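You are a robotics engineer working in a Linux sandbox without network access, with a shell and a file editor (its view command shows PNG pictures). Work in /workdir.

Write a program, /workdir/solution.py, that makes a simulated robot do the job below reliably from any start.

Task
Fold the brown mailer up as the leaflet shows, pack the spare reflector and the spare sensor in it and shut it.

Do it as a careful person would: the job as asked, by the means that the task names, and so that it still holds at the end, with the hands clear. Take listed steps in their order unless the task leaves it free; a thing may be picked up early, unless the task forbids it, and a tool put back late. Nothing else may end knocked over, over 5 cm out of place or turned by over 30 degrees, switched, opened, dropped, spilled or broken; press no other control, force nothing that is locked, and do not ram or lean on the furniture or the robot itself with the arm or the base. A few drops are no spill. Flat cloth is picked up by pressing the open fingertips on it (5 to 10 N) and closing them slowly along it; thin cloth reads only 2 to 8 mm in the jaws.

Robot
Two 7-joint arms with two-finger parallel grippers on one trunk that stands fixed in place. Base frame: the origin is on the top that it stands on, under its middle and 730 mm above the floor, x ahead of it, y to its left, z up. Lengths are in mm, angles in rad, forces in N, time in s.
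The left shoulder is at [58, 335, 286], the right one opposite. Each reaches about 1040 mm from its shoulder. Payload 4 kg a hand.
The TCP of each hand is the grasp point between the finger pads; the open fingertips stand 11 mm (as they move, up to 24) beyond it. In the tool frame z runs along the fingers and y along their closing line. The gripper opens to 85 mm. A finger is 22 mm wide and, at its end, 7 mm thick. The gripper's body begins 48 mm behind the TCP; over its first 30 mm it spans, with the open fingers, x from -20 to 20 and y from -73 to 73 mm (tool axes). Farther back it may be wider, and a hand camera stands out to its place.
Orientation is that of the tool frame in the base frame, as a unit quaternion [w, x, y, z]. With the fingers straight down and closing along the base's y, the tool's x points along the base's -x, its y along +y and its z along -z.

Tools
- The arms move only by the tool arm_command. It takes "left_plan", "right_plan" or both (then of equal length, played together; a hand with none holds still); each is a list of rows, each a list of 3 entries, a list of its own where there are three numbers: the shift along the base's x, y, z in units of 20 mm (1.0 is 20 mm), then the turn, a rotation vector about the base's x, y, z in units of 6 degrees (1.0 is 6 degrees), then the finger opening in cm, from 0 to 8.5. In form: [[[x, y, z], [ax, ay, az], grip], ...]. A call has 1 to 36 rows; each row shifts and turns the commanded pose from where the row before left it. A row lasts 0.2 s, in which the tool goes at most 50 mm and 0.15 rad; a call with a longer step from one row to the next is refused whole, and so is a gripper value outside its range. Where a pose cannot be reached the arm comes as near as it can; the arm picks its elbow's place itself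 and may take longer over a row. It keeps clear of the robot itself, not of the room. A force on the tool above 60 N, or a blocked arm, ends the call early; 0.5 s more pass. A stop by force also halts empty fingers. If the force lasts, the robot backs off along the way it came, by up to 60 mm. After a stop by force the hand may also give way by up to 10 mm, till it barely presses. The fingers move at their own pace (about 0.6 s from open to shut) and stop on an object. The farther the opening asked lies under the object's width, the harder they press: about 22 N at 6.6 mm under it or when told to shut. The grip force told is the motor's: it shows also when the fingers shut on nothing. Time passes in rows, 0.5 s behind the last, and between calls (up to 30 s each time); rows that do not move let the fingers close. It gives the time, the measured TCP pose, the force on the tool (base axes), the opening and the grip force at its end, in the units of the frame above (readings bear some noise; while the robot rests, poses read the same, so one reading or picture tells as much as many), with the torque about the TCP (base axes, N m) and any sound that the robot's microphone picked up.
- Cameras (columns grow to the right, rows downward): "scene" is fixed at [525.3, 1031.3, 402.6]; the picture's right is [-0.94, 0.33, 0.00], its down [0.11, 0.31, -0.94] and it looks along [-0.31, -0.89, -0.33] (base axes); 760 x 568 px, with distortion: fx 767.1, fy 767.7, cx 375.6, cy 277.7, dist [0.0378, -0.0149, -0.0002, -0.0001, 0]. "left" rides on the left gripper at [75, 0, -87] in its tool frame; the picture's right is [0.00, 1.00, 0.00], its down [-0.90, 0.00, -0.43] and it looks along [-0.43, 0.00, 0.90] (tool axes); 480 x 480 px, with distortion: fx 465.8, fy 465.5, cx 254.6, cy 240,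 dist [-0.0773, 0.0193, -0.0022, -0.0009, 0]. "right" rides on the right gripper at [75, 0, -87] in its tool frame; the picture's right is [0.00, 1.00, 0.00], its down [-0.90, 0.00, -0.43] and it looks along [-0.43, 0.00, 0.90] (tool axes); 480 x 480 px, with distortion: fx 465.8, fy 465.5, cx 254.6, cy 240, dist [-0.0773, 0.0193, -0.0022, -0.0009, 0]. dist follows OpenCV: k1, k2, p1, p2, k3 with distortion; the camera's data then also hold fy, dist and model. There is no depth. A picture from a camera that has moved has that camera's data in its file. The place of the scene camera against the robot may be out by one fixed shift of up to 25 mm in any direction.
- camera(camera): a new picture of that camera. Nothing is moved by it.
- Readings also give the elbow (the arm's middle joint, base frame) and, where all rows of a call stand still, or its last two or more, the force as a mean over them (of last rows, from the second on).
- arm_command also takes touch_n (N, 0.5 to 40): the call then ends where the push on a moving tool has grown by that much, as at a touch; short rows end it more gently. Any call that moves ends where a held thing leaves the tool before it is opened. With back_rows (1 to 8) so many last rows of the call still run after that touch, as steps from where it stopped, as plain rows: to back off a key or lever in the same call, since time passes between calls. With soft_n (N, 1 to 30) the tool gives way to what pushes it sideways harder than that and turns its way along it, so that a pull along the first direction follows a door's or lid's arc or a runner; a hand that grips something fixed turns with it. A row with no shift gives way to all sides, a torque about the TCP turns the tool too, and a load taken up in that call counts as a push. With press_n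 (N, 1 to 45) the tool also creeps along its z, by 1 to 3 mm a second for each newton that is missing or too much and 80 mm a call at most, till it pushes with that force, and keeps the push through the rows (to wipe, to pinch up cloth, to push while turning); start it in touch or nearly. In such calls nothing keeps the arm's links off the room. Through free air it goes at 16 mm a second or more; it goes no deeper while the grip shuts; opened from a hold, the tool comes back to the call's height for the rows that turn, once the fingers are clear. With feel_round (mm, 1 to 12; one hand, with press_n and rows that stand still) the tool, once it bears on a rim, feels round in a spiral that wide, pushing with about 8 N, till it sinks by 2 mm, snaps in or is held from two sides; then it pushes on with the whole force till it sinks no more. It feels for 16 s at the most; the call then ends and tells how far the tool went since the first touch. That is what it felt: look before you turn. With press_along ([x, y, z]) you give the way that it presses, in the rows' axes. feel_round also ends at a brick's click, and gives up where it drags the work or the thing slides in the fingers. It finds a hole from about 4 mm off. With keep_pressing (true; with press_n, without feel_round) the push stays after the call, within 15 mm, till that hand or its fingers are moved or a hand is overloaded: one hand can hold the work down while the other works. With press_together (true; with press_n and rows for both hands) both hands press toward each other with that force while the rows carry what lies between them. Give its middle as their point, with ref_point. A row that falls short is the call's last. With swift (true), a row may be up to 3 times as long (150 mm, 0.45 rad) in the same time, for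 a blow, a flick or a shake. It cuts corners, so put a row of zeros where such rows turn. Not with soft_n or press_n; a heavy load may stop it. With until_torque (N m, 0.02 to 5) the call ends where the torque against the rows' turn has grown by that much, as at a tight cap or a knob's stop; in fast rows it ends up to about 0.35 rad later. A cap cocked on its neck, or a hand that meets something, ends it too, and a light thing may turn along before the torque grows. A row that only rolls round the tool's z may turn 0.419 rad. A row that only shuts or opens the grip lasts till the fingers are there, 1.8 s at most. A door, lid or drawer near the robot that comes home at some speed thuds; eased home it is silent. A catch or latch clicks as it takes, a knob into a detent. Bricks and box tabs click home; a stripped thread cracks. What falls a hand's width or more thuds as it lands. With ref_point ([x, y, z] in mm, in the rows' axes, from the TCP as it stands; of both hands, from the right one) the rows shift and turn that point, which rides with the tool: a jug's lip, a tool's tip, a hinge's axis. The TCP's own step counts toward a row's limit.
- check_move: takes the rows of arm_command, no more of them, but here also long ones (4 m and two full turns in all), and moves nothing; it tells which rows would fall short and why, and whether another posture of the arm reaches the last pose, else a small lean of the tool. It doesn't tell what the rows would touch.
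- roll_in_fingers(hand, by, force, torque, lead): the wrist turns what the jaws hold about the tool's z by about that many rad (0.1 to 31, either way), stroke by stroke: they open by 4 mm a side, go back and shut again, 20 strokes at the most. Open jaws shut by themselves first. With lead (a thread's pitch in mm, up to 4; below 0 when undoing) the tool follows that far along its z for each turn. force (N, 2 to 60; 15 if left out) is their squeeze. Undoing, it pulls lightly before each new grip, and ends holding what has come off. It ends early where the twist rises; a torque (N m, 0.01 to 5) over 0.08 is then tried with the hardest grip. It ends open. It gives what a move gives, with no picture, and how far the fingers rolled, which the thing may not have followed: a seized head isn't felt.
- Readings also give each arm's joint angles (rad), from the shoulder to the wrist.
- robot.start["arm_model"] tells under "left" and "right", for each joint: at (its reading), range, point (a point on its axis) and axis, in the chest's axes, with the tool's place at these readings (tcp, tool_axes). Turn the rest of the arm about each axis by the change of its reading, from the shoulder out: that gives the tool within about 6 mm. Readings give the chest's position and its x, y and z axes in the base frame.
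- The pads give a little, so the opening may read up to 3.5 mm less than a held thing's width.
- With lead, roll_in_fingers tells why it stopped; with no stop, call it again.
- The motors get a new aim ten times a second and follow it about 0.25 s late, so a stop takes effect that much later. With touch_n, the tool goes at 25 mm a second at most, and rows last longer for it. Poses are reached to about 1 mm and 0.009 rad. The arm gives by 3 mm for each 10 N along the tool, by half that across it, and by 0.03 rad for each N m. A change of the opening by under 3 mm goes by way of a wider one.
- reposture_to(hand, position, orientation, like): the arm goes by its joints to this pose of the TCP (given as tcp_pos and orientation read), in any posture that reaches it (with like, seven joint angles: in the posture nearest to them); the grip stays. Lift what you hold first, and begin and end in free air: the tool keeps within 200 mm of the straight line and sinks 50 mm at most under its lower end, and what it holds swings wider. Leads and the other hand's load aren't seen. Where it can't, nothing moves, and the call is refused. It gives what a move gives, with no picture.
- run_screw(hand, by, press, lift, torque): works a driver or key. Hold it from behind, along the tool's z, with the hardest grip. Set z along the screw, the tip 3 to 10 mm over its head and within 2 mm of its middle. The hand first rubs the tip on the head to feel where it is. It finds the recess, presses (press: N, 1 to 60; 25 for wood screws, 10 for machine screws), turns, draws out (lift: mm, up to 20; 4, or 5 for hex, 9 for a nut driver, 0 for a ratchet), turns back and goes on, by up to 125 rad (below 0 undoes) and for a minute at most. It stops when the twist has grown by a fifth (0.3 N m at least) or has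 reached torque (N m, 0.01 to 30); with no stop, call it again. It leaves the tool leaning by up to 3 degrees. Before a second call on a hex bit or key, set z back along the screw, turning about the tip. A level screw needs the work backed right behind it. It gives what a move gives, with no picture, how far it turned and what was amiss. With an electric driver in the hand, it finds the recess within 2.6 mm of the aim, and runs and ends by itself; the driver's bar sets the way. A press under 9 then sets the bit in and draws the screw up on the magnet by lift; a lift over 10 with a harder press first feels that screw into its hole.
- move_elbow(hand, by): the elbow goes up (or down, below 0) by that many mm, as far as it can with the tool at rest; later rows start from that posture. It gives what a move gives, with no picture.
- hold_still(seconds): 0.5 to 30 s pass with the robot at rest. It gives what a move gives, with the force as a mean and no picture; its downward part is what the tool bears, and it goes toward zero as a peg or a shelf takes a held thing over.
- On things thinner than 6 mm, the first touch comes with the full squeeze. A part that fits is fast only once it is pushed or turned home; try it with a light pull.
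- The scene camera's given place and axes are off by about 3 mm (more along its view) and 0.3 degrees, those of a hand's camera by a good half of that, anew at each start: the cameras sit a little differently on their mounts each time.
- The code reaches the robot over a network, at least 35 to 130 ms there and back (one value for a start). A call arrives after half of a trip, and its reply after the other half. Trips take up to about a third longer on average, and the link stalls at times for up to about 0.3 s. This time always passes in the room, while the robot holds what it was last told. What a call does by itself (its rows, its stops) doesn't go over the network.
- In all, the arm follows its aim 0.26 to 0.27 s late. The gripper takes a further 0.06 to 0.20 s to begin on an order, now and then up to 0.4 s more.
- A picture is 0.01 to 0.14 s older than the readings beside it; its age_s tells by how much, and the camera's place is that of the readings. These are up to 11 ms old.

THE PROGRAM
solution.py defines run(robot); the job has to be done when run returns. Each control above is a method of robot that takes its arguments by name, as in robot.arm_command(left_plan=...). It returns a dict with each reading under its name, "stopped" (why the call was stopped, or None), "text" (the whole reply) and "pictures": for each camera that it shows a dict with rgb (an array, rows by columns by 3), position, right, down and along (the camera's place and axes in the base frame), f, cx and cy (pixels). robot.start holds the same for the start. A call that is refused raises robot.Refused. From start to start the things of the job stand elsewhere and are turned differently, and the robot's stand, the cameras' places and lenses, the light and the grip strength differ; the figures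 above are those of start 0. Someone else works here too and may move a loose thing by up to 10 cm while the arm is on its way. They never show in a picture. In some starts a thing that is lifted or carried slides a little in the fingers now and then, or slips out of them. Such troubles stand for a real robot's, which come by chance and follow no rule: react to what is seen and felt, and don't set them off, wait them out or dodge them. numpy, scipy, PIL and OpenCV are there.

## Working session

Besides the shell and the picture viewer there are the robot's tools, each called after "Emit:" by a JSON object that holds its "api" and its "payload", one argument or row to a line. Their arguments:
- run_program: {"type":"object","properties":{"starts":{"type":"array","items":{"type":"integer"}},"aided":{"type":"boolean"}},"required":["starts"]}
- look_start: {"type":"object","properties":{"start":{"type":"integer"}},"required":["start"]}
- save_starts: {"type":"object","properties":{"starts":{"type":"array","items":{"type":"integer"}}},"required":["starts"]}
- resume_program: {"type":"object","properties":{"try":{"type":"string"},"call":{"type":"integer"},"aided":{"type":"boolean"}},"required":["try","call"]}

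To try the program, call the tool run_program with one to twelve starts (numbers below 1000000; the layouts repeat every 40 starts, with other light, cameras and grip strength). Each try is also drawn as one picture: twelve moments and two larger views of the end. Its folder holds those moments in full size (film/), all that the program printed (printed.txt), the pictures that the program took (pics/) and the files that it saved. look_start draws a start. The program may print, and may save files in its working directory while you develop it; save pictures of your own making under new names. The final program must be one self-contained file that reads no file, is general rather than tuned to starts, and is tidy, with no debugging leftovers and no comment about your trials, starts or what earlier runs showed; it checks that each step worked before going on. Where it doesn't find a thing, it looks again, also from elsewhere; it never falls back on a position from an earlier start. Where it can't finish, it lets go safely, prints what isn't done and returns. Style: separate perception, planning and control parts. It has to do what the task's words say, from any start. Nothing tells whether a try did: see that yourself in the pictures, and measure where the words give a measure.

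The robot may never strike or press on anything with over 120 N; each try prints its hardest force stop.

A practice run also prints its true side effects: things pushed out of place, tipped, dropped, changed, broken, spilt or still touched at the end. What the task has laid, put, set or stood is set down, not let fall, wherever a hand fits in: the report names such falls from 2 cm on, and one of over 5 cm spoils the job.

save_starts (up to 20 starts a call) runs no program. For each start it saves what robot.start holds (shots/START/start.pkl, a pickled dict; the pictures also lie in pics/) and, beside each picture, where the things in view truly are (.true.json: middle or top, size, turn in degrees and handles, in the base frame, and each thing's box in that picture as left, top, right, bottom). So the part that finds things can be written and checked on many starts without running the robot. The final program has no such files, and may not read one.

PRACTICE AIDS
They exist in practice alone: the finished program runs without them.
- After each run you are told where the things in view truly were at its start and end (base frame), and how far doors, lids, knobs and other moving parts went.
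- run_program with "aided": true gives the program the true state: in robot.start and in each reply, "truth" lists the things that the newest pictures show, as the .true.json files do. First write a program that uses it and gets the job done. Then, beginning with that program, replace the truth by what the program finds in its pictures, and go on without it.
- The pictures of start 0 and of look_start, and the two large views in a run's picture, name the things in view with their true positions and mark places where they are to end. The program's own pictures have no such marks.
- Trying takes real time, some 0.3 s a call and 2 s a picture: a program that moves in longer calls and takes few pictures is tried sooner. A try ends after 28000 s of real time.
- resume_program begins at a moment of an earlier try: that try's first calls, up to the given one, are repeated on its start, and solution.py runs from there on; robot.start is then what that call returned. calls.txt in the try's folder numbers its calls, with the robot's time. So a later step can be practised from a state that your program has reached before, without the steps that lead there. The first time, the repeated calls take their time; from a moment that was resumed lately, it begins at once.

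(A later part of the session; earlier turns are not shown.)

```bash
cd /workdir && sed -n '/STEP 1 /,/STEP 3/p' runs/074_start86/log.txt | sed 's/ EL[-0-9,]*//g' | cut -c1-210 | awk '/  no:|^check/{n++; if(n>6) next} {print}' | head -50; echo; sed -n '/STEP 1 /,/STEP 5/p' runs/074_start114/log.txt | sed 's/ EL[-0-9,]*//g' | cut -c1-150 | grep -v "^check"
```

```text
STEP 1 making room call=14 clock=31
STEP 2 making room call=14 clock=31
#15 go_home:1187 l 298,241,400 g85 sw58 | 
REPOSTURE left [359.8 249.9 330.5] sw8 None
#17 stand_by:1377 l 350,320,301 g85 | 
check right right hand would fall short: row 9, 10, 11, 12, 13, 14, 15 (row 9: the arm would meet the robot's body; short by 379.0 mm and 0.0 rad; another posture of the arm reaches the last pose)
  no: right 0 36 0 0 0 [ 144.6 -230.7   27.4]
check right right hand would fall short: row 9, 10, 11, 12, 13, 14, 15 (row 9: the arm would meet the robot's body; short by 344.0 mm and 0.0 rad; another posture of the arm reaches the last pose)
  no: right 0 42 0 0 0 [ 144.1 -229.4   26.8]
check right right hand would fall short: row 9, 10, 11, 12, 13, 14, 15 (row 9: the arm would meet the robot's body; short by 336.0 mm and 0.0 rad; another posture of the arm reaches the last pose)
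  no: right 0 36 0 15 0 [ 139.9 -216.5   27.4]
#58 views_from:1330 r 309,-190,332 g85 | 
ITEM#59 find:1371 sensor [ 157.4 -237.8] 106 [0.57] err [9.3 3. ] -1 z11.0 t0
FAILED clear_away no hand can take the sensor
#60 go_home:1187 l 349,321,331 g85 | 
REPOSTURE left [360.3 249.8 330. ] sw7 None
#62 attempt:1317 l 431,119,392 g85 sw-60 r 276,-117,390 g85 | 
SEEN#64 attempt:1317 mis=0.003 254.2,67.8,56.4 F=3
#65 stand_by:1377 l 348,320,300 g85 | 
grasp sensor right 0 30 0 15 0 [ 288.3 -320.    62.7]
#69 approach:1420 r 141,-183,89 g67 sw93 | 
#70 go_home:1187 r 140,-180,332 g67 | 
REPOSTURE right [ 360.1 -250.6  329.9] sw3 None
#72 approach:1423 r 141,-180,90 g67 sw99 | 
ITEM#73 approach:1427 sensor [ 148.4 -242.6] 107 [0.7, 0.65] err [ 0.3 -1.8] 0 z11.0 t0
#74 transfer:1444 r 135,-204,57 g67 sw95 | 
#75 transfer:1445 r 142,-221,26 g67 sw89 | 
#76 transfer:1446 r 142,-221,26 g42 sw88 | 
#77 transfer:1452 r 288,-320,62 g42 | 
#78 transfer:1454 r 289,-320,26 g42 | stopped in row 10 (right hand): the force on the tool changed by as much as was asked; the commanded pose now lies on the row's line, as far along as the tool got
#79 transfer:1462 r 322,-318,139 g51 | 
ITEM#80 transfer:1468 sensor [ 266.8 -320. ] -1 [0.73, 0.68, 1.0] err [-1.7 -0. ] -1 z11.0 t0
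STEP 3 turning the blank round call=80 clock=104

STEP 1 making room call=13 clock=26
#14 stand_by:1377 l 351,320,301 g85 | 
  no: right 0 6 0 0 0 [ 31.3 146.1  24.9]
grasp reflector right 0 0 0 15 0 [ 310.  -530.    58.9]
#17 go_home:1187 r 301,-240,400 g85 sw58 | 
REPOSTURE right [ 359.7 -249.8  329.6] sw5 None
#19 approach:1420 r 37,157,96 g77 | 
ITEM#20 approach:1427 reflector [ 26.1 144.7] 63 [0.97, 0.92] err [0.1 0.7] 0 z9.0 t0
#21 transfer:1444 r 32,156,61 g77 | 
#22 transfer:1445 r 33,158,24 g77 | 
#23 transfer:1446 r 33,158,24 g52 | 
#24 transfer:1452 r 310,-530,59 g52 | 
#25 transfer:1454 r 310,-529,36 e0,1,16 g52 | stopped in row 8 (right hand): the force on the tool changed by as much as was asked; the commanded pose
#26 hands_off:1301 r 310,-529,36 e0,1,36 g52 | stopped in row 2 (right hand): the force on the tool changed by as much as was asked; the commanded pos
#27 let_go:1295 r 310,-528,96 g64 | 
#28 hands_off:1308 r 311,-528,200 g64 | 
#29 stand_by:1377 r 351,-318,301 g64 | 
#30 views_from:1330 l 309,95,334 e-1,0,4 g85 | 
#32 views_from:1330 l 312,94,330 g85 | 
#34 views_from:1330 l 331,320,400 g85 r 330,-320,398 g85 | 
#37 go_home:1187 l 331,320,400 g85 | 
REPOSTURE left [360.2 249.9 329.6] sw5 None
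#39 views_from:1330 l 303,241,400 e3,1,0 g85 sw50 r 300,-241,399 g85 | 
#42 go_home:1187 l 303,241,400 g85 sw50 | 
REPOSTURE left [359.7 250.4 330. ] sw3 None
#44 views_from:1330 l 380,151,400 g85 r 380,-150,400 g85 | 
#47 go_home:1187 r 380,-150,400 g85 | 
REPOSTURE right [ 360.2 -250.3  329.5] sw4 None
#49 views_from:1330 l 301,239,400 g85 r 301,-240,401 g85 | 
ITEM#51 find:1371 reflector [ 298.8 -524.2] -1 [0.85] err [1.8 1.8] 0 z9.0 t0
FAILED clear_away the hand with the reflector was stopped (stopped in row 8 (right hand): the force on the tool changed by as much as was asked; the c
#52 go_home:1187 l 301,239,400 g85 | 
REPOSTURE left [360.3 250.3 330.4] sw7 None
#54 go_home:1187 r 301,-240,401 g85 | 
REPOSTURE right [ 359.7 -250.1  330. ] sw5 None
#56 attempt:1317 l 316,66,392 e-3,-1,2 g85 r 329,-213,389 g85 | 
SEEN#58 attempt:1317 mis=0.013 204.5,-76.4,92.2 F=4
STEP 2 making room call=58 clock=122
STEP 3 turning the blank round call=58 clock=122
STEP 4 the front wall call=58 clock=122
#59 go_home:1187 l 316,66,392 g85 | 
REPOSTURE left [360.3 250.5 329.8] sw5 None
#61 go_home:1187 r 329,-213,389 g85 | 
REPOSTURE right [ 360.2 -249.6  330. ] sw3 None
#63 fetch_blank:1569 l 360,250,179 g85 r 358,-252,179 g85 | 
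handle -1 -40 (0, 0, 0) 90 (-40, 45, 3.0) (-180, 0)
#65 fetch_blank:1581 r 296,-224,250 g85 l 162,-120,164 g85 | 
#66 pin:1283 l 158,-121,22 e-3,-3,0 g85 | 
#67 pin:1284 l 160,-121,13 e-2,-3,10 F-1,2,21 g86 | 
#68 pin:1288 l 160,-121,13 e-1,-3,20 F-6,7,40 g86 | 
SEEN#69 pin_and_check:1535 mis=0.002 204.6,-76.8,92.1 
#70 fetch_blank:1585 r 356,-109,26 e2,2,-3 g0 | 
#71 fetch_blank:1586 r 336,-111,57 e13,1,5 F20,0,6 g0 | F=31 
#72 fetch_blank:1587 r 293,-114,69 F4,1,-1 g0 | F=82 
#73 ease_back:1525 r 348,-113,28 g0 | F=39 
#74 fetch_blank:1589 r 298,-225,251 e3,-1,1 g85 | 
SEEN#75 fetch_blank:1589 mis=0.002 204.3,-77.3,92.2 F=38
#76 fetch_blank:1592 r 317,-118,82 e1,-5,1 g60 | 
#77 fetch_blank:1593 r 293,-114,59 g3 | F=70 
#78 fetch_blank:1596 l 242,118,102 g85 | x=202 
#79 carry:1541 r 367,-39,60 g3 | x=278 y=1 yaw=90 F=68 
#80 pin:1283 l 229,19,22 e1,4,-1 g85 | tilt1 
#81 pin:1284 l 229,17,14 e1,2,10 F3,7,28 g86 | 
#82 fold_front_wall:1608 r 388,-38,98 e-2,2,3 g60 | F=39 
#83 fold_front_wall:1609 r 362,-149,250 e-3,1,0 g85 sw-71 | 
SEEN#84 fold_front_wall:1609 mis=0.002 278.7,1.3,89.9 F=42
#85 fold_front_wall:1612 r 421,-34,35 e-3,0,-1 g0 | 
#86 fold_front_wall:1613 r 321,-36,62 e4,0,1 F8,-2,1 g0 | F=135 tilt1 
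#87 fold_front_wall:1616 r 308,-36,40 e6,-1,13 F7,-5,26 g0 | F=162 rfe=-78 lfe=-78 
#88 fold_front_wall:1617 r 379,-34,77 g0 | F=68 rfe=-38 lfe=-38 
#89 fold_front_wall:1619 l 365,150,250 g85 sw-52 r 361,-149,250 e-3,0,0 g85 sw-71 | 
SEEN#91 fold_front_wall:1619 mis=0.003 276.7,0.6,89.6 F=69 rfe=-36 lfe=-36
FAILED fold_front_wall the front wall does not stay up
#92 attempt:1317 l 398,142,391 g85 sw-45 r 397,-141,392 g85 sw-59 | 
SEEN#94 attempt:1317 mis=0.000 277.1,0.6,89.6 F=69 rfe=-36 lfe=-37
#96 pin:1283 r 225,-13,22 g85 | 
#97 pin:1284 r 225,-12,15 e0,2,10 F1,-3,23 g86 | 
#98 pin:1288 r 225,-12,15 e0,2,12 F0,-5,30 g86 | 
#99 fold_front_wall:1608 l 420,140,425 g60 | 
#100 fold_front_wall:1609 l 365,150,251 g86 sw-55 | 
SEEN#101 fold_front_wall:1609 mis=0.002 276.3,0.1,89.4 F=69
#102 fold_front_wall:1612 l 421,34,39 g0 | 
#103 fold_front_wall:1613 l 314,36,59 g0 | F=141 
#104 fold_front_wall:1616 l 304,36,41 e4,0,14 F3,4,35 g0 | F=162 rfe=-79 lfe=-79 
#105 fold_front_wall:1617 l 376,34,75 g0 | F=92 rfe=-41 lfe=-41 
#106 fold_front_wall:1619 l 362,149,250 g85 sw-54 r 358,-150,250 g85 sw-80 | 
SEEN#108 fold_front_wall:1619 mis=0.002 275.9,0.8,89.6 F=91 rfe=-41 lfe=-40
STEP 5 the ears call=108 clock=265
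```

```bash
cd /workdir && for r in runs/05[4-7]_* runs/069_* runs/07[134]_*; do grep -H "^FAILED" $r/log.txt | sed 's/runs\///; s/\/log.txt:FAILED//' | cut -c1-110; done; ls -d runs/05[4-7]_* runs/069_* runs/07[134]_* | wc -l; grep -H "thud" runs/05[4-7]_*/log.txt runs/069_*/log.txt runs/07[134]_*/log.txt | cut -c1-140; grep -H "transfer.*left the tool" runs/05[4-7]_*/log.txt runs/069_*/log.txt runs/07[134]_*/log.txt | cut -c1-120
```

```text
054_start1 pack the reflector slipped out of the fingers
054_start12 close_first_side the back wall is not upright
054_start17 clear_away the hand with the sensor was stopped (stopped in row 14 (right hand): the arm was block
054_start17 fold_front_wall the front wall did not rise
054_start20 survey a hand did not get to its place (stopped in row 10 (right hand): the arm was blocked; the c
054_start20 survey a hand did not get to its place (stopped in row 6 (right hand): the arm was blocked (hand o
054_start20 survey a hand did not get to its place (stopped in row 6 (right hand): the arm was blocked (hand o
054_start22 close_first_side the back wall is not upright
054_start22 close_first_side the back wall is not upright
055_start17 fold_front_wall the front wall did not rise
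055_start2 fold_front_wall a hand did not get to its place (out of reach)
055_start2 fold_front_wall the front wall did not rise
055_start22 fold_front_wall the front wall did not rise
056_start0 crease_side an ear does not stay turned in
056_start8 pack the sensor is not where it was seen
056_start8 prepare_lid the left hand was stopped (out of reach)
056_start8 prepare_lid the left hand was stopped (out of reach)
057_start29 close_second_side the second side wall did not click home
057_start29 close_second_side the right hand was stopped (stopped in row 5 (right hand): the force on the tool
057_start29 close_second_side the right hand was stopped (stopped in row 4 (right hand): the force on the tool
057_start29 close_second_side the right hand was stopped (stopped in row 7 (right hand): the force on the tool
057_start36 pack the fingers touched something above the reflector
057_start39 pack the sensor slipped out of the fingers
069_start29 clear_away the sensor slipped out of the fingers
069_start52 clear_away the reflector slipped out of the fingers
069_start60 clear_away the reflector slipped out of the fingers
071_start9 fold_front_wall the pinning hand does not bear on the blank
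071_start9 close_second_side a hand did not get to its place (out of reach)
073_start1 pack the fingers missed the sensor
073_start1 pack the sensor slipped out of the fingers
073_start1 pack the fingers touched something above the sensor
073_start49 crease_side the inner wall did not rise
074_start114 clear_away the hand with the reflector was stopped (stopped in row 8 (right hand): the force on t
074_start114 fold_front_wall the front wall does not stay up
074_start86 clear_away no hand can take the sensor
64
runs/073_start1/log.txt:#230 transfer:1444 r 284,-54,114 e11,-89,1 g34 | stopped in row 22 (right hand): the held thing left the tool; the c
runs/054_start1/log.txt:#186 transfer:1304 r 329,-466,60 e44,-433,-52 g43 EL234,-390,665 | stopped in row 12 (right hand
runs/057_start39/log.txt:#199 transfer:1314 r 284,-36,114 e5,1,0 g33 | stopped in row 24 (right hand): the held thing le
runs/069_start29/log.txt:#42 transfer:1356 r 274,-321,63 g34 sw-118 | stopped in row 22 (right hand): the held thing lef
runs/069_start52/log.txt:#33 transfer:1356 l 270,321,62 g43 sw-131 | stopped in row 10 (left hand): the held thing left 
runs/069_start60/log.txt:#27 transfer:1356 l 264,300,60 e-4,-20,-1 g43 | stopped in row 14 (left hand): the held thing l
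runs/073_start1/log.txt:#230 transfer:1444 r 284,-54,114 e11,-89,1 g34 | stopped in row 22 (right hand): the held thing 
```

```bash
cd /workdir && ls && ls keep && cp -r src keep/src_074 && cp solution.py keep/solution_074.py && wc -l src/* && cat mk.py
```

```text
L.sh
dev
keep
log.txt
mk.py
mk.sh
pics
runs
shots
solution.py
src
start0
tab.py
dev_039
solution_069.py
solution_073.py
src_041
src_054
src_055
src_056
src_057
src_069
src_071
src_073
   144 src/a_head.py
    98 src/a_model.py
    83 src/b_items.py
   291 src/b_see.py
   182 src/c_control.py
   354 src/c_plan.py
    60 src/dbg.py
   692 src/e_job.py
  1904 total
"""mk.py [final] [cheat] [stop=N] [resume=RUN:STEP]"""
import sys,re,pickle
A=sys.argv[1:]; final='final' in A
parts=['a_head','a_model']+([] if final else ['dbg'])+['b_see','b_items','c_plan','c_control','e_job']
s=''.join(open(f'/workdir/src/{p}.py').read() for p in parts)
if final: s=''.join(l for l in s.splitlines(True) if '#DBG' not in l)
if 'cheat' in A: s=s.replace('CHEAT=False','CHEAT=True')
for a in A:
    if a.startswith('stop='): s=s.replace('STOP=None','STOP='+a[5:])
    if a.startswith('resume='):
        r,i=a[7:].split(':'); b=open(f'/workdir/runs/{r}/step{i}.pkl','rb').read(); print('try',r,'call',pickle.loads(b)['call'])
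        s=s.replace('RESUME=None','RESUME='+repr(b))
for a in A:
    if a.startswith('exp='): s+='\n'+open('/workdir/dev/'+a[4:]+'.py').read()
open('/workdir/solution.py','w').write(s)
```

```bash
cd /workdir && cat src/a_head.py src/a_model.py src/dbg.py src/c_plan.py
```

```text
"""Fold the flat brown mailer, pack the reflector and the sensor in it and shut it.

Parts: geometry (hand and mailer models), perception, control, planning, and the job's steps.
Lengths are in mm and angles in degrees. The mailer's own frame has u along its front wall,
v from the front wall toward the lid and z up; side +1 is the side of +u.
"""
import re
from contextlib import suppress
from itertools import islice, product

import cv2
import numpy as np
from scipy.ndimage import binary_fill_holes
from scipy.spatial.transform import Rotation

# ------------------------------------------------------------------------------------------
# Geometry
# ------------------------------------------------------------------------------------------

X, Y, UP = np.eye(3)
HANDS = ("left", "right")
HAND = {1: "left", -1: "right"}
SIDE = {"left": 1, "right": -1}
SHOULDER = {"left": np.array([60., 330., 286.]), "right": np.array([60., -330., 286.])}
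UPPER_ARM, FOREARM, WRIST_BACK = 420.8, 314.4, 309.5
NEAREST, FARTHEST, MOST_BEND = 264, 715, 110
OPEN = 85


def vec(*values):
    return np.array(values, float)


def unit(a):
    return a / np.linalg.norm(a)


def sin(angle):
    return np.sin(np.radians(angle))


def cos(angle):
    return np.cos(np.radians(angle))


def wrap(angle):
    return (angle + 180) % 360 - 180


def bearing(a):
    return np.degrees(np.arctan2(a[1], a[0]))


def heading(angle):
    return vec(cos(angle), sin(angle), 0)


def turn(axis, angle=1.0):
    """The rotation by |axis| * angle degrees about axis."""
    return cv2.Rodrigues(np.radians(angle) * np.asarray(axis, float))[0]


def turn_vector(rotation):
    return np.degrees(Rotation.from_matrix(rotation).as_rotvec())


def tool_frame(z, x):
    z = unit(z)
    x = unit(x - z * (x @ z))
    return np.column_stack([x, np.cross(z, x), z])


def tool(azimuth, forward=0.0, left=0.0):
    """Fingers down, the camera's side toward azimuth, the wrist leaning toward +x and +y."""
    return turn(vec(-left, forward, 0)) @ tool_frame(-UP, heading(azimuth))


def tool_angles(rotation):
    """The azimuth and the lean (a turn vector) of a tool frame."""
    axis = np.cross(-UP, rotation[:, 2])
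    size = np.linalg.norm(axis)
    lean = axis * np.degrees(np.arctan2(size, -rotation[2, 2])) / max(size, 1e-9)
    return bearing(turn(-lean) @ rotation[:, 0]), lean


def wrist_from_shoulder(hand, position, rotation):
    return position - WRIST_BACK * rotation[:, 2] - SHOULDER[hand]


def wrist_bend(hand, position, rotation):
    """The angle between the forearm and the fingers, with the elbow up."""
    wrist = wrist_from_shoulder(hand, position, rotation)
    reach = np.linalg.norm(wrist)
    along = np.clip((reach ** 2 + FOREARM ** 2 - UPPER_ARM ** 2) / (2 * reach * FOREARM), -1, 1)
    ahead, _, up = tool_frame(wrist, UP).T[[2, 1, 0]]
    return np.degrees(np.arccos((along * ahead - np.sqrt(1 - along ** 2) * up) @ rotation[:, 2]))


def tip_length(opening):
    """How far the fingertips stand beyond the TCP."""
    return np.sqrt(57.5 ** 2 - (opening / 2 - 5.5) ** 2) - 33


def tip_corners(opening, fingers=(1, -1)):
    """Corners of the fingertips in tool axes, from the point midway between the tips."""
    profile = ((10.5, 0.5, 0), (10.5, 6.5, 0), (11, 0, -1), (11, 7, -1), (8, 13, -6.5))
    return np.array([(k * x, f * (opening / 2 + y), z) for f in fingers for k in (1, -1) for x, y, z in profile])


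def finger_parts(opening):
    """Convex bodies, in tool axes, that cover the two fingers and their links."""
    half, tip = opening / 2, tip_length(opening)
    pad = ((11, half, tip), (11, half + 8, tip), (8, half + 14, tip - 6), (11, half, tip - 40), (13, half + 21, tip - 40))
    links = ((18, half - 2, tip - 40), (16, half + 24, tip - 38), (16, half + 40, tip - 52), (20, 8, -55), (20, 70, -55))
    return [np.array([(k * x, finger * y, z) for k in (1, -1) for x, y, z in part])
            for finger in (1, -1) for part in (pad, links)]


def tips_at(point, rotation, opening):
    """The waypoint that has the point midway between the fingertips."""
    return point - rotation[:, 2] * tip_length(opening), rotation, opening


def tips_against(point, direction, rotation, opening=0):
    """The waypoint at which the fingertips, coming along direction, just touch the plane through point."""
    lead = (tip_corners(opening) @ rotation.T @ direction).max()
    return tips_at(point - lead * direction, rotation, opening)


def tips_on(point, rotation, opening=0):
    return tips_against(point, -UP, rotation, opening)


def with_grip(waypoint, opening):
    return waypoint[0], waypoint[1], opening


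def shifted(waypoint, shift):
    return waypoint[0] + shift, waypoint[1], waypoint[2]


def drawn_back(waypoint, distance):
    return shifted(waypoint, -distance * waypoint[1][:, 2])


def mirrored(half):
    return half + [(-u, v) for u, v in half[::-1]]


def blank_panels():
    """For each panel: its parent, a point and the axis of its crease, and its outline on the flat blank."""
    panels = {
        "base": (None, (0, 0), (1, 0), mirrored([(108, -66.5), (108, 66.5)])),
        "front": ("base", (0, -66.5), (-1, 0), mirrored([(105.5, -129.5), (105.5, -66.5)])),
        "back": ("base", (0, 66.5), (1, 0), mirrored([(105.5, 66.5), (105.5, 129.5)])),
        "lid": ("back", (0, 129.5), (1, 0), mirrored([(97.5, 129.5), (97.5, 259.5)])),
        "tuck": ("lid", (0, 259.5), (1, 0), mirrored([(92.5, 259.5), (92.5, 298), (87, 310), (75, 315.5)])),
    }
    ear = [(104.5, 69.5), (163, 69.5), (167, 73.5), (167, 111.5), (142, 125), (104.5, 127.5)]
    wing = [(96.5, 131), (104, 132.5), (116, 138.5), (126, 148.5), (138, 165.5), (151, 186), (151, 233), (96.5, 252.5)]
    for side in (1, -1):
        for name, parent, crease, outline in (
                ("back ear", "back", 104.5, ear),
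                ("front ear", "front", 104.5, [(u, -v) for u, v in ear[::-1]]),
                ("outer", "base", 108, [(108, -66.5), (114, -68), (171, -68), (171, 68), (114, 68), (108, 66.5)]),
                ("top", ("outer", side), 171, [(171, -64), (178, -64), (178, 64), (171, 64)]),
                ("inner", ("top", side), 178, [(178, -64), (239, -61), (239, 61), (178, 64)]),
                ("wing", "lid", 96.5, wing)):
            panels[name, side] = parent, (side * crease, 0), (0, -side), [(side * u, v) for u, v in outline][::side]
    return {name: (parent, vec(*point, CARD / 2), vec(*axis, 0), np.array([(u, v, CARD / 2) for u, v in outline]))
            for name, (parent, point, axis, outline) in panels.items()}


CARD = 3.0
PANELS = blank_panels()


class Mailer:
    """Where the mailer's base lies ("x", "y", "yaw"), and by how much each panel is folded."""

    def __init__(self, values):
        self.values = {**dict.fromkeys(list(PANELS)[1:], 0.0), **values}
        self.origin = vec(self["x"], self["y"], 0)
        self.frame = turn(UP, self["yaw"])
        self.u, self.v = self.frame[:, 0], self.frame[:, 1]

    def __getitem__(self, name):
        return self.values[name]

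    def changed(self, values):
        return Mailer({**self.values, **values})

    def place(self):
        return {name: self[name] for name in ("x", "y", "yaw")}

    def faces_robot(self):
        """Whether the front wall lies toward the robot, or sideways; the job is done with it lying away."""
        return abs(wrap(self["yaw"] - 90)) > 50

    def point(self, u, v, z):
        return self.origin + self.frame @ vec(u, v, z)

    def tool(self, azimuth, forward=0.0, left=0.0):
        """A tool frame as tool() gives it, with the front wall's side taken for +x."""
        return turn(UP, self["yaw"] - 90) @ tool(azimuth, forward, left)

    def placements(self):
        """For each panel, the rotation and shift that take it from the flat blank to its place."""
        placed = {"base": (self.frame, self.origin)}
        for name, (parent, point, axis, _) in list(PANELS.items())[1:]:
            rotation, shift = placed[parent]
            fold = turn(axis, self[name])
            placed[name] = rotation @ fold, shift + rotation @ (point - fold @ point)
        return placed

    def outlines(self):
        return {name: PANELS[name][3] @ rotation.T + shift for name, (rotation, shift) in self.placements().items()}

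    def slabs(self):
        """For each panel, the corners of its lower face and then those of its upper face."""
        return {name: np.vstack([PANELS[name][3] + k * CARD / 2 * UP for k in (-1, 1)]) @ rotation.T + shift
                for name, (rotation, shift) in self.placements().items()}

    def inside(self):
        """The corners of the space that the packed items take."""
        return np.array([self.point(*corner) for corner in product((-85, 85), (-45, 55), (0, 25))])


class Item:
    """A spare part: a block of that size whose middle stands over centre, its length along yaw."""

    SIZES = {"reflector": (80, 51, 17), "sensor": (68, 41, 21)}

    def __init__(self, name, centre, yaw):
        self.name, self.centre, self.yaw = name, vec(centre[0], centre[1], 0), yaw
        self.length, self.width, self.height = self.SIZES[name]

    def outline(self, margin=0.0, height=0.0):
        along = heading(self.yaw) * (self.length / 2 + margin)
        across = heading(self.yaw + 90) * (self.width / 2 + margin)
        return self.centre + height * UP + np.array([along + across, across - along, -along - across, along - across])


import sys, pickle, json, time
np.set_printoptions(precision=1, suppress=True, linewidth=200)
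LOG=open('log.txt','w'); TRUTH={}; SEEN=[]; DBG_FIT=[]; NCALL=[-1]; NSHOT=[0]; CHEAT=False; RESUME=None; STOP=None
TN={'front':'front wall','back':'back wall','lid':'lid','tuck':'tuck flap'}; SHORT={'front':'F','back':'B','lid':'Lid','tuck':'T'}
for _s,_n in((1,'right'),(-1,'left')):
    for _a,_b,_c in(('front ear','front ear','fe'),('back ear','back ear','be'),('outer','outer wall','O'),('top','wall top','T'),('inner','inner wall','I'),('wing','lid wing','W')): TN[_a,_s]=_n+' '+_b; SHORT[_a,_s]=_n[0]+_c
def dbg(*a): print(*a,file=LOG,flush=True)
def dbg_caller():
    f=sys._getframe(1)
    while f.f_code.co_name in('move','follow','both','travel','go','feel','picture','view','glance','look','dbg_move','dbg_note','dbg_seen','dbg_track','dbg_item','<dictcomp>','<listcomp>','<lambda>'): f=f.f_back
    return f"{f.f_code.co_name}:{f.f_lineno}"
LASTR={}
def dbg_note(r,camera=None):
    NCALL[0]+=1; LASTR.update({k:v for k,v in r.items() if k.endswith('_opening')})
    SEEN[:]=[t['name'] for t in r.get('truth',[])]
    for t in r.get('truth',[]): TRUTH[t['name']]=t
    if camera:
        NSHOT[0]+=1
        with open('shots.jsonl','a') as f: print(json.dumps(dict(camera=camera,at=dbg_caller(),truth=TRUTH,seen=SEEN,call=NCALL[0],opening=LASTR[camera+'_opening'])),file=f)
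def dbg_true():
    t=TRUTH['brown mailer']; v=dict(x=t['centre'][0],y=t['centre'][1],yaw=t['yaw'])
    v.update({k:TRUTH['brown mailer '+n]['now'] for k,n in TN.items() if 'brown mailer '+n in TRUTH}); return v
LAST={}
def dbg_state():
    if 'brown mailer' not in TRUTH: return ''
    t=TRUTH['brown mailer']; v=dbg_true(); o=''
    for k in v:
        if abs(v[k]-LAST.get(k,0))>1.5: o+=f" {SHORT.get(k,k)}={v[k]:.0f}"; LAST[k]=v[k]
    return o+(f" tilt{t['tilt']}" if t['tilt'] else '')
def dbg_move(s,filled):
    f=lambda v:','.join(f'{x:.0f}' for x in v); o=f"#{NCALL[0]} {dbg_caller()}"
    for h in filled:
        p,R=s.pose(h); j=s.reply[h+'_joint angles'][6]; e=p-filled[h][-1][0]; F=s.force(h)
        o+=f" {h[0]} {f(p)}"+(f" e{f(e)}" if abs(e).max()>2.5 else '')+(f" F{f(F)}" if abs(F).max()>2 else '')+f" g{s.opening(h):.0f}"+(f" j7={j}" if abs(j)>2.95 else '')+(f" EL{f(s.reply[h+'_elbow'])}" if abs(s.reply[h+'_elbow'][1])>370 else '')+(f" sw{s.swing(h):.0f}" if abs(s.swing(h))>45 else '')
    dbg(o.replace('-0,','0,').replace('-0 ','0 '),'|'+dbg_state(),s.reply['stopped'] or '',*[l[:200] for l in s.reply['text'].split('\n') if 'reach' in l or 'heard' in l])
def dbg_track(mailer,doubts,shift,n,eyes):
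    with open('tracks.pkl','ab') as f: pickle.dump(dict(values=mailer.values,doubts=doubts,shift=shift,shots=list(range(NSHOT[0]-n,NSHOT[0])),mounts=eyes.mounts,gains=eyes.gains,at=dbg_caller()),f)
def dbg_seen(m,mis,doubts):
    o=f"SEEN#{NCALL[0]} {dbg_caller()} mis={mis:.3f} {m['x']:.1f},{m['y']:.1f},{m['yaw']:.1f} "+' '.join(f"{SHORT[k]}={m[k]:.0f}" for k in doubts or ())
    if 'brown mailer' in TRUTH:
        v=dbg_true(); bad={k:v[k] for k in v if abs(wrap(v[k]-m[k]))>(1.6 if k in ('x','y','yaw') else 6)}
        if bad: o+=' OFF '+' '.join(f"{SHORT.get(k,k)}:{m[k]:.0f}/{v[k]:.0f}" for k in bad)
        if CHEAT: m=m.changed({k:x for k,x in bad.items() if abs(wrap(x-m[k]))>(2.5 if k in ('x','y','yaw') else 8)})
    dbg(o); return m
def dbg_item(it,*scores):
    o=f"ITEM#{NCALL[0]} {dbg_caller()} {it.name} {it.centre[:2]} {it.yaw:.0f} {[round(float(x),2) for x in scores]}"
    t=TRUTH.get('spare '+it.name)
    if t: o+=f" err {it.centre[:2]-vec(*t['centre'][:2])+(6.5*heading(t['yaw'])[:2] if it.name=='sensor' else 0)} {wrap(2*(it.yaw-t['yaw']))/2:.0f} z{t['centre'][2]} t{t['tilt']}"
    dbg(o)
def dbg_step(job,i,what):
    if RESUME:
        S=pickle.loads(RESUME)
        if i==0:
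            job.mailer=Mailer(S['mailer']); job.items={n:Item(n,*x) for n,x in S['items'].items()}; job.use_site(Site(np.unpackbits(S['bench'],count=BENCH.points[...,0].size).reshape(BENCH.points.shape[:2])>0,S['walled']))
            job.eyes.mounts,job.eyes.gains=S['eyes']; job.arms.aim,job.arms.grip=S['arms']; NCALL[0]=S['call']
        if i<S['step']: return True
    if STOP and i>=STOP: return True
    dbg(f"STEP {i} {what} call={NCALL[0]} clock={job.arms.reply.get('clock',0):.0f}")
    if job.mailer: pickle.dump(dict(step=i,call=NCALL[0],mailer=job.mailer.values,walled=job.site.lead<0,items={n:(t.centre,t.yaw) for n,t in job.items.items()},bench=np.packbits(job.site.bench),eyes=(job.eyes.mounts,job.eyes.gains),arms=(job.arms.aim,job.arms.grip)),open(f'step{i}.pkl','wb'))

# ------------------------------------------------------------------------------------------
# Planning
# ------------------------------------------------------------------------------------------


def eased(hand, waypoint):
    """The waypoint, shifted level toward or from the shoulder till the arm is at ease there."""
    point, rotation, opening = waypoint
    wrist = wrist_from_shoulder(hand, point, rotation)
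    outward = heading(bearing(wrist))
    point = point + max(np.sqrt(max(NEAREST ** 2 - wrist[2] ** 2, 0)) - wrist @ outward, 0) * outward
    for _ in range(30):
        if np.linalg.norm(wrist_from_shoulder(hand, point, rotation)) > FARTHEST or wrist_bend(hand, point, rotation) > MOST_BEND:
            point = point - 8 * outward
    return point, rotation, opening


def free_route(hand, start, goal, height=0, wound=0.0):
    """Waypoints up, over at that height or above, and down to goal. They turn the way that the last joint,
    wound as far as given, allows, and keep within the arm's reach."""
< truncated lines 324-377 >
...bench a wall stands ahead, with the leaflet's easel before it on the left."""

    def __init__(self, bench, walled):
        self.bench, self.fixed = bench, robot_balls()
        self.wall, self.lead = np.inf, 1
        places = {"flat": (280, 0), "rising": (380, 0), "wings": (280, 0), "tuck": (280, 0), "shut": (280, 0)}
        if walled:
            edge = far_edge(bench)
            self.wall, self.lead = np.percentile(edge[:, 0], 85), -1
            easel = edge[(edge[:, 0] < self.wall - 150) & (edge[:, 1] > -150)]
            slope = [(x + 25 + 0.72 * z, y, z, 20) for x, y in easel[2::5] for z in range(10, 270, 25)]
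            self.fixed = np.vstack([self.fixed, *slope, (self.wall + 1e6, 0, 0, 1e6)])
            y = min(easel[:, 1].min(initial=np.inf) - 280, -150)
            places = {"flat": (min(380, self.wall - 260), y), "rising": (440, y), "wings": (285, -150),
                      "tuck": (min(245, self.wall - 395), -140), "shut": (min(190, self.wall - 460), -160)}
        self.places = {stage: Mailer({"x": x, "y": y, "yaw": 90}) for stage, (x, y) in places.items()}

    def flank(self, side, distance):
        """The y that lies that far to this side of all the places."""
        return side * (max(side * place["y"] for place in self.places.values()) + distance)

    def slide(self, mailer, goal):
        """The stations on the blank's way to goal. On a walled bench it first goes sideways, past the easel."""
        return [goal] if self.lead > 0 else [mailer.changed({"y": goal["y"]}), goal]

    def off_wall(self, waypoint):
        """The waypoint, drawn in if the hand would come near the wall."""
        balls = hand_balls(waypoint)
        return shifted(waypoint, -max((balls[:, 0] + balls[:, 3]).max() + 25 - self.wall, 0) * X)

    def obstacles(self, mailer, items=()):
        """Balls on the fixed things, on what stands up of the mailer, and on these items."""
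        points = [outline.mean(0) + k * (point - outline.mean(0)) for outline in mailer.outlines().values()
                  for a, b in zip(outline, np.roll(outline, -1, 0))
                  for point in np.linspace(a, b, int(np.linalg.norm(b - a) // 25) + 2) for k in (1, 0.6, 0.2)]
        balls = [(*point, 3) for point in points if point[2] > 8]
        balls += [(*(item.centre + 10 * UP + k * item.length * heading(item.yaw)), item.width / 2)
                  for item in items for k in (-0.3, 0, 0.3)]
        return np.vstack([self.fixed, *balls])


class Crease:
    """A point on a crease whose panel lies along flat and folds toward rise; paths for shut fingers on it."""

    def __init__(self, point, flat, rise=UP):
        self.point, self.flat, self.rise = point, flat, rise

    def along(self, angle):
        return self.flat * cos(angle) + self.rise * sin(angle)

    def at(self, angle, radius):
        return self.point + radius * self.along(angle)

    def push(self, rotation, angle, radius):
        """The fingertips on the panel's outer face."""
        inward = self.along(angle + 90)
        return tips_against(self.at(angle, radius) - inward * CARD / 2, inward, rotation)

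    def sweep(self, rotation, angles, radius):
        return [self.push(rotation, angle, radius) for angle in angles]

    def beside(self, rotation, distance, height):
        """The fingertips that far from the crease and that high above the bench."""
        return tips_on(vec(*(self.point + distance * self.flat)[:2], height), rotation)

    def prop(self, rotation, angle, length, bite=0, under=20):
        """The fingers' side against the free edge of the rising panel."""
        return self.beside(rotation, length * cos(angle) + CARD / 2 * sin(angle) + 13 - bite,
                           max(1.5, CARD / 2 + length * sin(angle) - under))


class SideWall:
    """Waypoints for the hand that rolls a side wall. The wall's folds are those of its outer panel, of the
    narrow strip on its top, and of its inner panel."""

    V = 30

    def __init__(self, mailer, side):
        self.mailer, self.side = mailer, side
        self.rotation = mailer.tool(0, 17)
        self.crease = Crease(mailer.point(side * 108, self.V, CARD / 2), side * mailer.u)

    def at(self, u, z, opening=0, tilt=0, width=0):
        """The fingertips about u and at the height z when they stand that wide; tilt leans the wrist inward."""
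        rotation = self.mailer.tool(0, 17, -self.side * tilt)
        return with_grip(tips_on(self.mailer.point(self.side * u, self.V, z), rotation, width), opening)

    def astride(self, z, width):
        """The fingers open by that width, the outer one on the upright wall."""
        return self.at(110 - width / 2, z, width, width=width)

    def under_edge(self, outer, inner, clear=0):
        point = self.crease.at(outer, 70) + 62 * self.crease.along(outer + inner) + (13 + clear) * self.crease.flat
        return tips_on(vec(*point[:2], max(4, point[2] - 25)), self.rotation)

    def on_inner_panel(self, outer, top, inner, radius, opening=0):
        """The finger that is nearer the mailer's middle on the inner panel, at these three folds."""
        along, rotation = self.crease.along, self.rotation
        point = self.crease.at(outer, 63) + 7 * along(outer + top) + radius * along(outer + top + inner)
        inward = along(outer + top + inner + 90)
        finger = -np.sign(rotation[:, 1] @ self.crease.flat)
        middle = rotation @ vec(0, finger * (opening / 2 + 3.5), 0)
        lead = ((tip_corners(opening, (finger,)) @ rotation.T - middle) @ inward).max()
        return tips_at(point - (lead + CARD / 2) * inward - middle, rotation, opening)

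    def on_top(self, v, z, opening=0):
        return with_grip(tips_on(self.mailer.point(self.side * 104, v, z), self.mailer.tool(0, 12)), opening)


def front_crease(mailer, u):
    return Crease(mailer.point(u, -66.5, CARD / 2), -mailer.v)


def back_ear_crease(mailer, side):
    return Crease(mailer.point(side * 104.5, 98, CARD / 2), side * mailer.u)


def front_pinch(mailer, u, azimuth):
    """The way in to the raised front wall, ending with the wall pinched."""
    crease, rotation = front_crease(mailer, u), mailer.tool(azimuth, 20)
    path = [tips_at(crease.at(angle, 38), rotation, opening) for angle, opening in ((48, 60), (58, 40), (66, 20), (70, 0))]
    return [drawn_back(path[0], 35)] + path


def carried(waypoint, mailer, goal):
    """The waypoint of a hand that holds the mailer, once the mailer has come to goal."""
    rotation = goal.frame @ mailer.frame.T
    return goal.origin + rotation @ (waypoint[0] - mailer.origin), rotation @ waypoint[1], waypoint[2]


def front_lift(mailer, u, frame):
    """The two strokes in which the fingers' narrow side raises the flat front wall by its edge: a short one by
    friction, and a long one from below."""
    crease, rotation = front_crease(mailer, u), mailer.tool(*frame)
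    short = ((0, -7, -5), (0, -7, 3), (0, -7, 3), (0, 10, 3), (10, 13, 3), (20, 15, 3), (30, 15, 4))
    long = ((0, -3, -22), (0, -10, -14), (0, -10, -2), (10, 10, 9), (20, 10, 10), (32, 10, 13), (45, 9, 16), (57, 7, 18),
            (68, 5, 18), (80, 3, 18))
    return [[crease.beside(rotation, 63 * cos(angle) + 11 - bite, 63 * sin(angle) - under) for angle, bite, under in stroke]
            for stroke in (short, long)]


def plan_handles(mailer, site):
    """Ways to raise the front wall and carry the blank to its place by it, the best first. Each gives the lifting
    hand's side, its place along the wall, its frame for the lift, its azimuth for the pinch, and the place and
    frame of the pinning hand."""
    goal, options = site.places["flat"], []
    fixed = site.obstacles(mailer.changed({"front": 0, ("front ear", 1): 0, ("front ear", -1): 0}))
    for side, u, azimuth, lean in product((1, -1) if site.lead > 0 else (-1,), (40, 10, -40, 70, -70), (-90, 90), (0, -10, 10)):
        _, lift = front_lift(mailer, side * u, (0, 0, side * lean))
        pinch = front_pinch(mailer, side * u, side * azimuth)[-1]
        poses = [lift[2], lift[-1], pinch]
        if not all(within_reach(HAND[side], pose) for pose in poses + [carried(pinch, mailer, goal)]):
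            continue
        lifter = np.vstack([hand_balls(pose) for pose in poses])
        if gap(lifter, fixed) < 12:
            continue
        for pin_u, pin_v, pin_azimuth, pin_lean in product((0, -20, -45, -80), (45, 20), (180, -78, 0), (0, 12)):
            place, frame = (side * (u + pin_u), pin_v, CARD), (side * pin_azimuth, pin_lean)
            pin = tips_on(mailer.point(*place), mailer.tool(*frame), OPEN)
            if abs(place[0]) > 110 or not within_reach(HAND[-side], pin):
                continue
            room = min(gap(hand_balls(pin), fixed), gap(hand_balls(pin), lifter))
            if room > 10:
                cost = (abs(lean) + pin_lean + abs(u - 40) / 8 + abs(pin_u) / 4 + (azimuth > 0) * 5
                        + (pin_azimuth != 180) * 6 + max(0, 25 - room) - side)
                options.append((cost, side, side * u, (0, 0, side * lean), side * azimuth, place, frame))
    return [option[1:] for option in sorted(options, key=lambda option: option[0])]


def between(mailer, goal, share):
    values = {name: mailer[name] + share * (goal[name] - mailer[name]) for name in ("x", "y")}
    return mailer.changed({**values, "yaw": mailer["yaw"] + share * wrap(goal["yaw"] - mailer["yaw"])})


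def turning_stations(mailer, site):
    """The poses through which a blank that faces the robot slides into the open and turns round clockwise."""
    if not mailer.faces_robot():
        return []
    stations = []
    for share in np.linspace(0, 1, 15):
        yaw = mailer["yaw"] - share * ((mailer["yaw"] - 100) % 360)
        middle = site.places["flat"].origin + vec(-150, 45, 0) + max(2.5 * share - 1.5, 0) * vec(55, 10, 0)
        x, y, _ = middle - 60 * heading(yaw + 90)
        stations.append(mailer.changed({"x": x, "y": y, "yaw": wrap(yaw)}))
    return site.slide(mailer, stations[0]) + stations[1:]


def work_area(stations):
    """How far each cell lies from all that the flat blank sweeps on its way through the stations, from where it
    slides forward, and from where the fingers work round it at the last."""
    flat = [Mailer(station.place()) for station in stations]
    flat.append(flat[-1].changed({"x": flat[-1]["x"] + 100}))
    swept = [outline for a, b in zip(flat, flat[1:]) for share in np.linspace(0, 1, 12)
             for outline in between(a, b, share).outlines().values()]
    swept.append([flat[-2].point(u, v, 0) for u, v in ((268, -20), (268, 45), (195, 120), (-195, 120), (-268, 45), (-268, -20))])
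    return cv2.distanceTransform(1 - BENCH.fill(swept), cv2.DIST_L2, 5) * BENCH.cell


def room_for(item, distances):
    """The least of the distances under the item."""
    under = BENCH.fill([item.outline()]) > 0
    return distances[under].min() if under.any() else 0.0


class Grasp:
    """A hand's hold on an item: across its width, the wrist leaning along its length toward the camera.
    The hand may come skewed, offset along the item, or aside, so that the closing fingers slide the item."""

    def __init__(self, hand, item, half_turn, lean, skew=0, offset=0, aside=0):
        self.hand, self.item, self.half_turn, self.lean = hand, item, half_turn, lean
        self.skew, self.offset, self.aside = skew, offset, aside

    def pose(self, centre, azimuth, opening):
        """The waypoint for the item standing at centre with its length along azimuth."""
        rotation = turn(UP, azimuth) @ tool(0, self.lean)
        point = centre + self.offset * heading(azimuth) + 3 * UP + 6 * rotation[:, 2] * (1, 1, 0)
        return with_grip(tips_on(point, rotation, self.item.width), opening)

    def pick(self):
        azimuth = self.item.yaw + self.half_turn
        opening = min(OPEN, self.item.width + 26 + 2 * abs(self.aside))
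        return self.pose(self.item.centre + self.aside * heading(azimuth + 90), azimuth + self.skew, opening)

    def hover(self):
        return drawn_back(self.pick(), 70)

    def put(self, centre, azimuth):
        return self.pose(centre, azimuth, self.item.width - 8)


def plan_grasps(item, obstacles, bench, leans):
    """Holds on the item that the hands can take, the best first."""
    options, spare = [], (OPEN - item.width) / 2 - 5
    for hand, half_turn, lean, skew, offset, aside in product(HANDS, (0, 180), leans, (0, 12, -12, 22, -22), (0, 15),
                                                              (0, spare, -spare)):
        grasp = Grasp(hand, item, half_turn, lean, skew, offset, aside)
        pick = grasp.pick()
        if abs(aside) + abs(skew) > spare + 12 or not all(within_reach(hand, pose) for pose in (pick, grasp.hover(), shifted(pick, 35 * UP))):
            continue
        balls = hand_balls(pick)
        room = gap(balls, obstacles)
        if room > 5:
            columns, rows = np.clip(BENCH.cells(balls).astype(int), 0, np.array(bench.shape[::-1]) - 1).T
            awkward = abs(lean) * (2 if lean < 0 else 1) + 2.5 * abs(skew) + offset + 1.5 * abs(aside)
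            across = max(0, -SIDE[hand] * item.centre[1])
            options.append((awkward + across / 4 + 2 * (~bench[rows, columns]).sum() + 2 * max(0, 25 - room), grasp))
    return [grasp for _, grasp in sorted(options, key=lambda option: option[0])]


def plan_spots(item, free, site, side):
    """Places on that side of the mailer's where the item can wait, its length pointing ahead; the best first."""
    wanted = vec(265, site.flank(side, 320), 0)
    spots = [Item(item.name, (x, site.flank(side, y)), 0) for x in range(190, 420, 15) for y in range(230, 560, 15)]
    spots = [spot for spot in spots if room_for(spot, free) > 18]
    return sorted(spots, key=lambda spot: np.linalg.norm(spot.centre - wanted))


def way_to_spot(grasp, spot, height=35):
    """The way of the lifted item from where it lies to above the spot."""
    start = shifted(with_grip(grasp.pick(), grasp.item.width - 8), height * UP)
    return free_route(grasp.hand, start, shifted(grasp.put(spot.centre, spot.yaw), height * UP))[:-1]


def slot_in(mailer, item, side):
    return mailer.point(side * (60 - 0.55 * item.width), 5, CARD)


def way_to_slot(grasp, mailer, side):
    """The way of the lifted item: low to the mailer's side, then over the side wall to above its slot."""
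    azimuth, near = mailer["yaw"] - 90, np.sign((grasp.item.centre - mailer.origin) @ mailer.u)
    gate = Item(grasp.item.name, mailer.point(near * 215, -12, 0), azimuth)
    low, slot = way_to_spot(grasp, gate), grasp.put(slot_in(mailer, grasp.item, side), azimuth)
    over = shifted(slot, 84 * UP)
    high = (vec(*low[-1][0][:2], over[0][2]), *over[1:])
    return low + [high, shifted(over, -8 * mailer.v), over]


def way_is_free(hand, way, obstacles):
    return all(within_reach(hand, pose) and gap(hand_balls(pose), obstacles) > 5 for pose in way)
```

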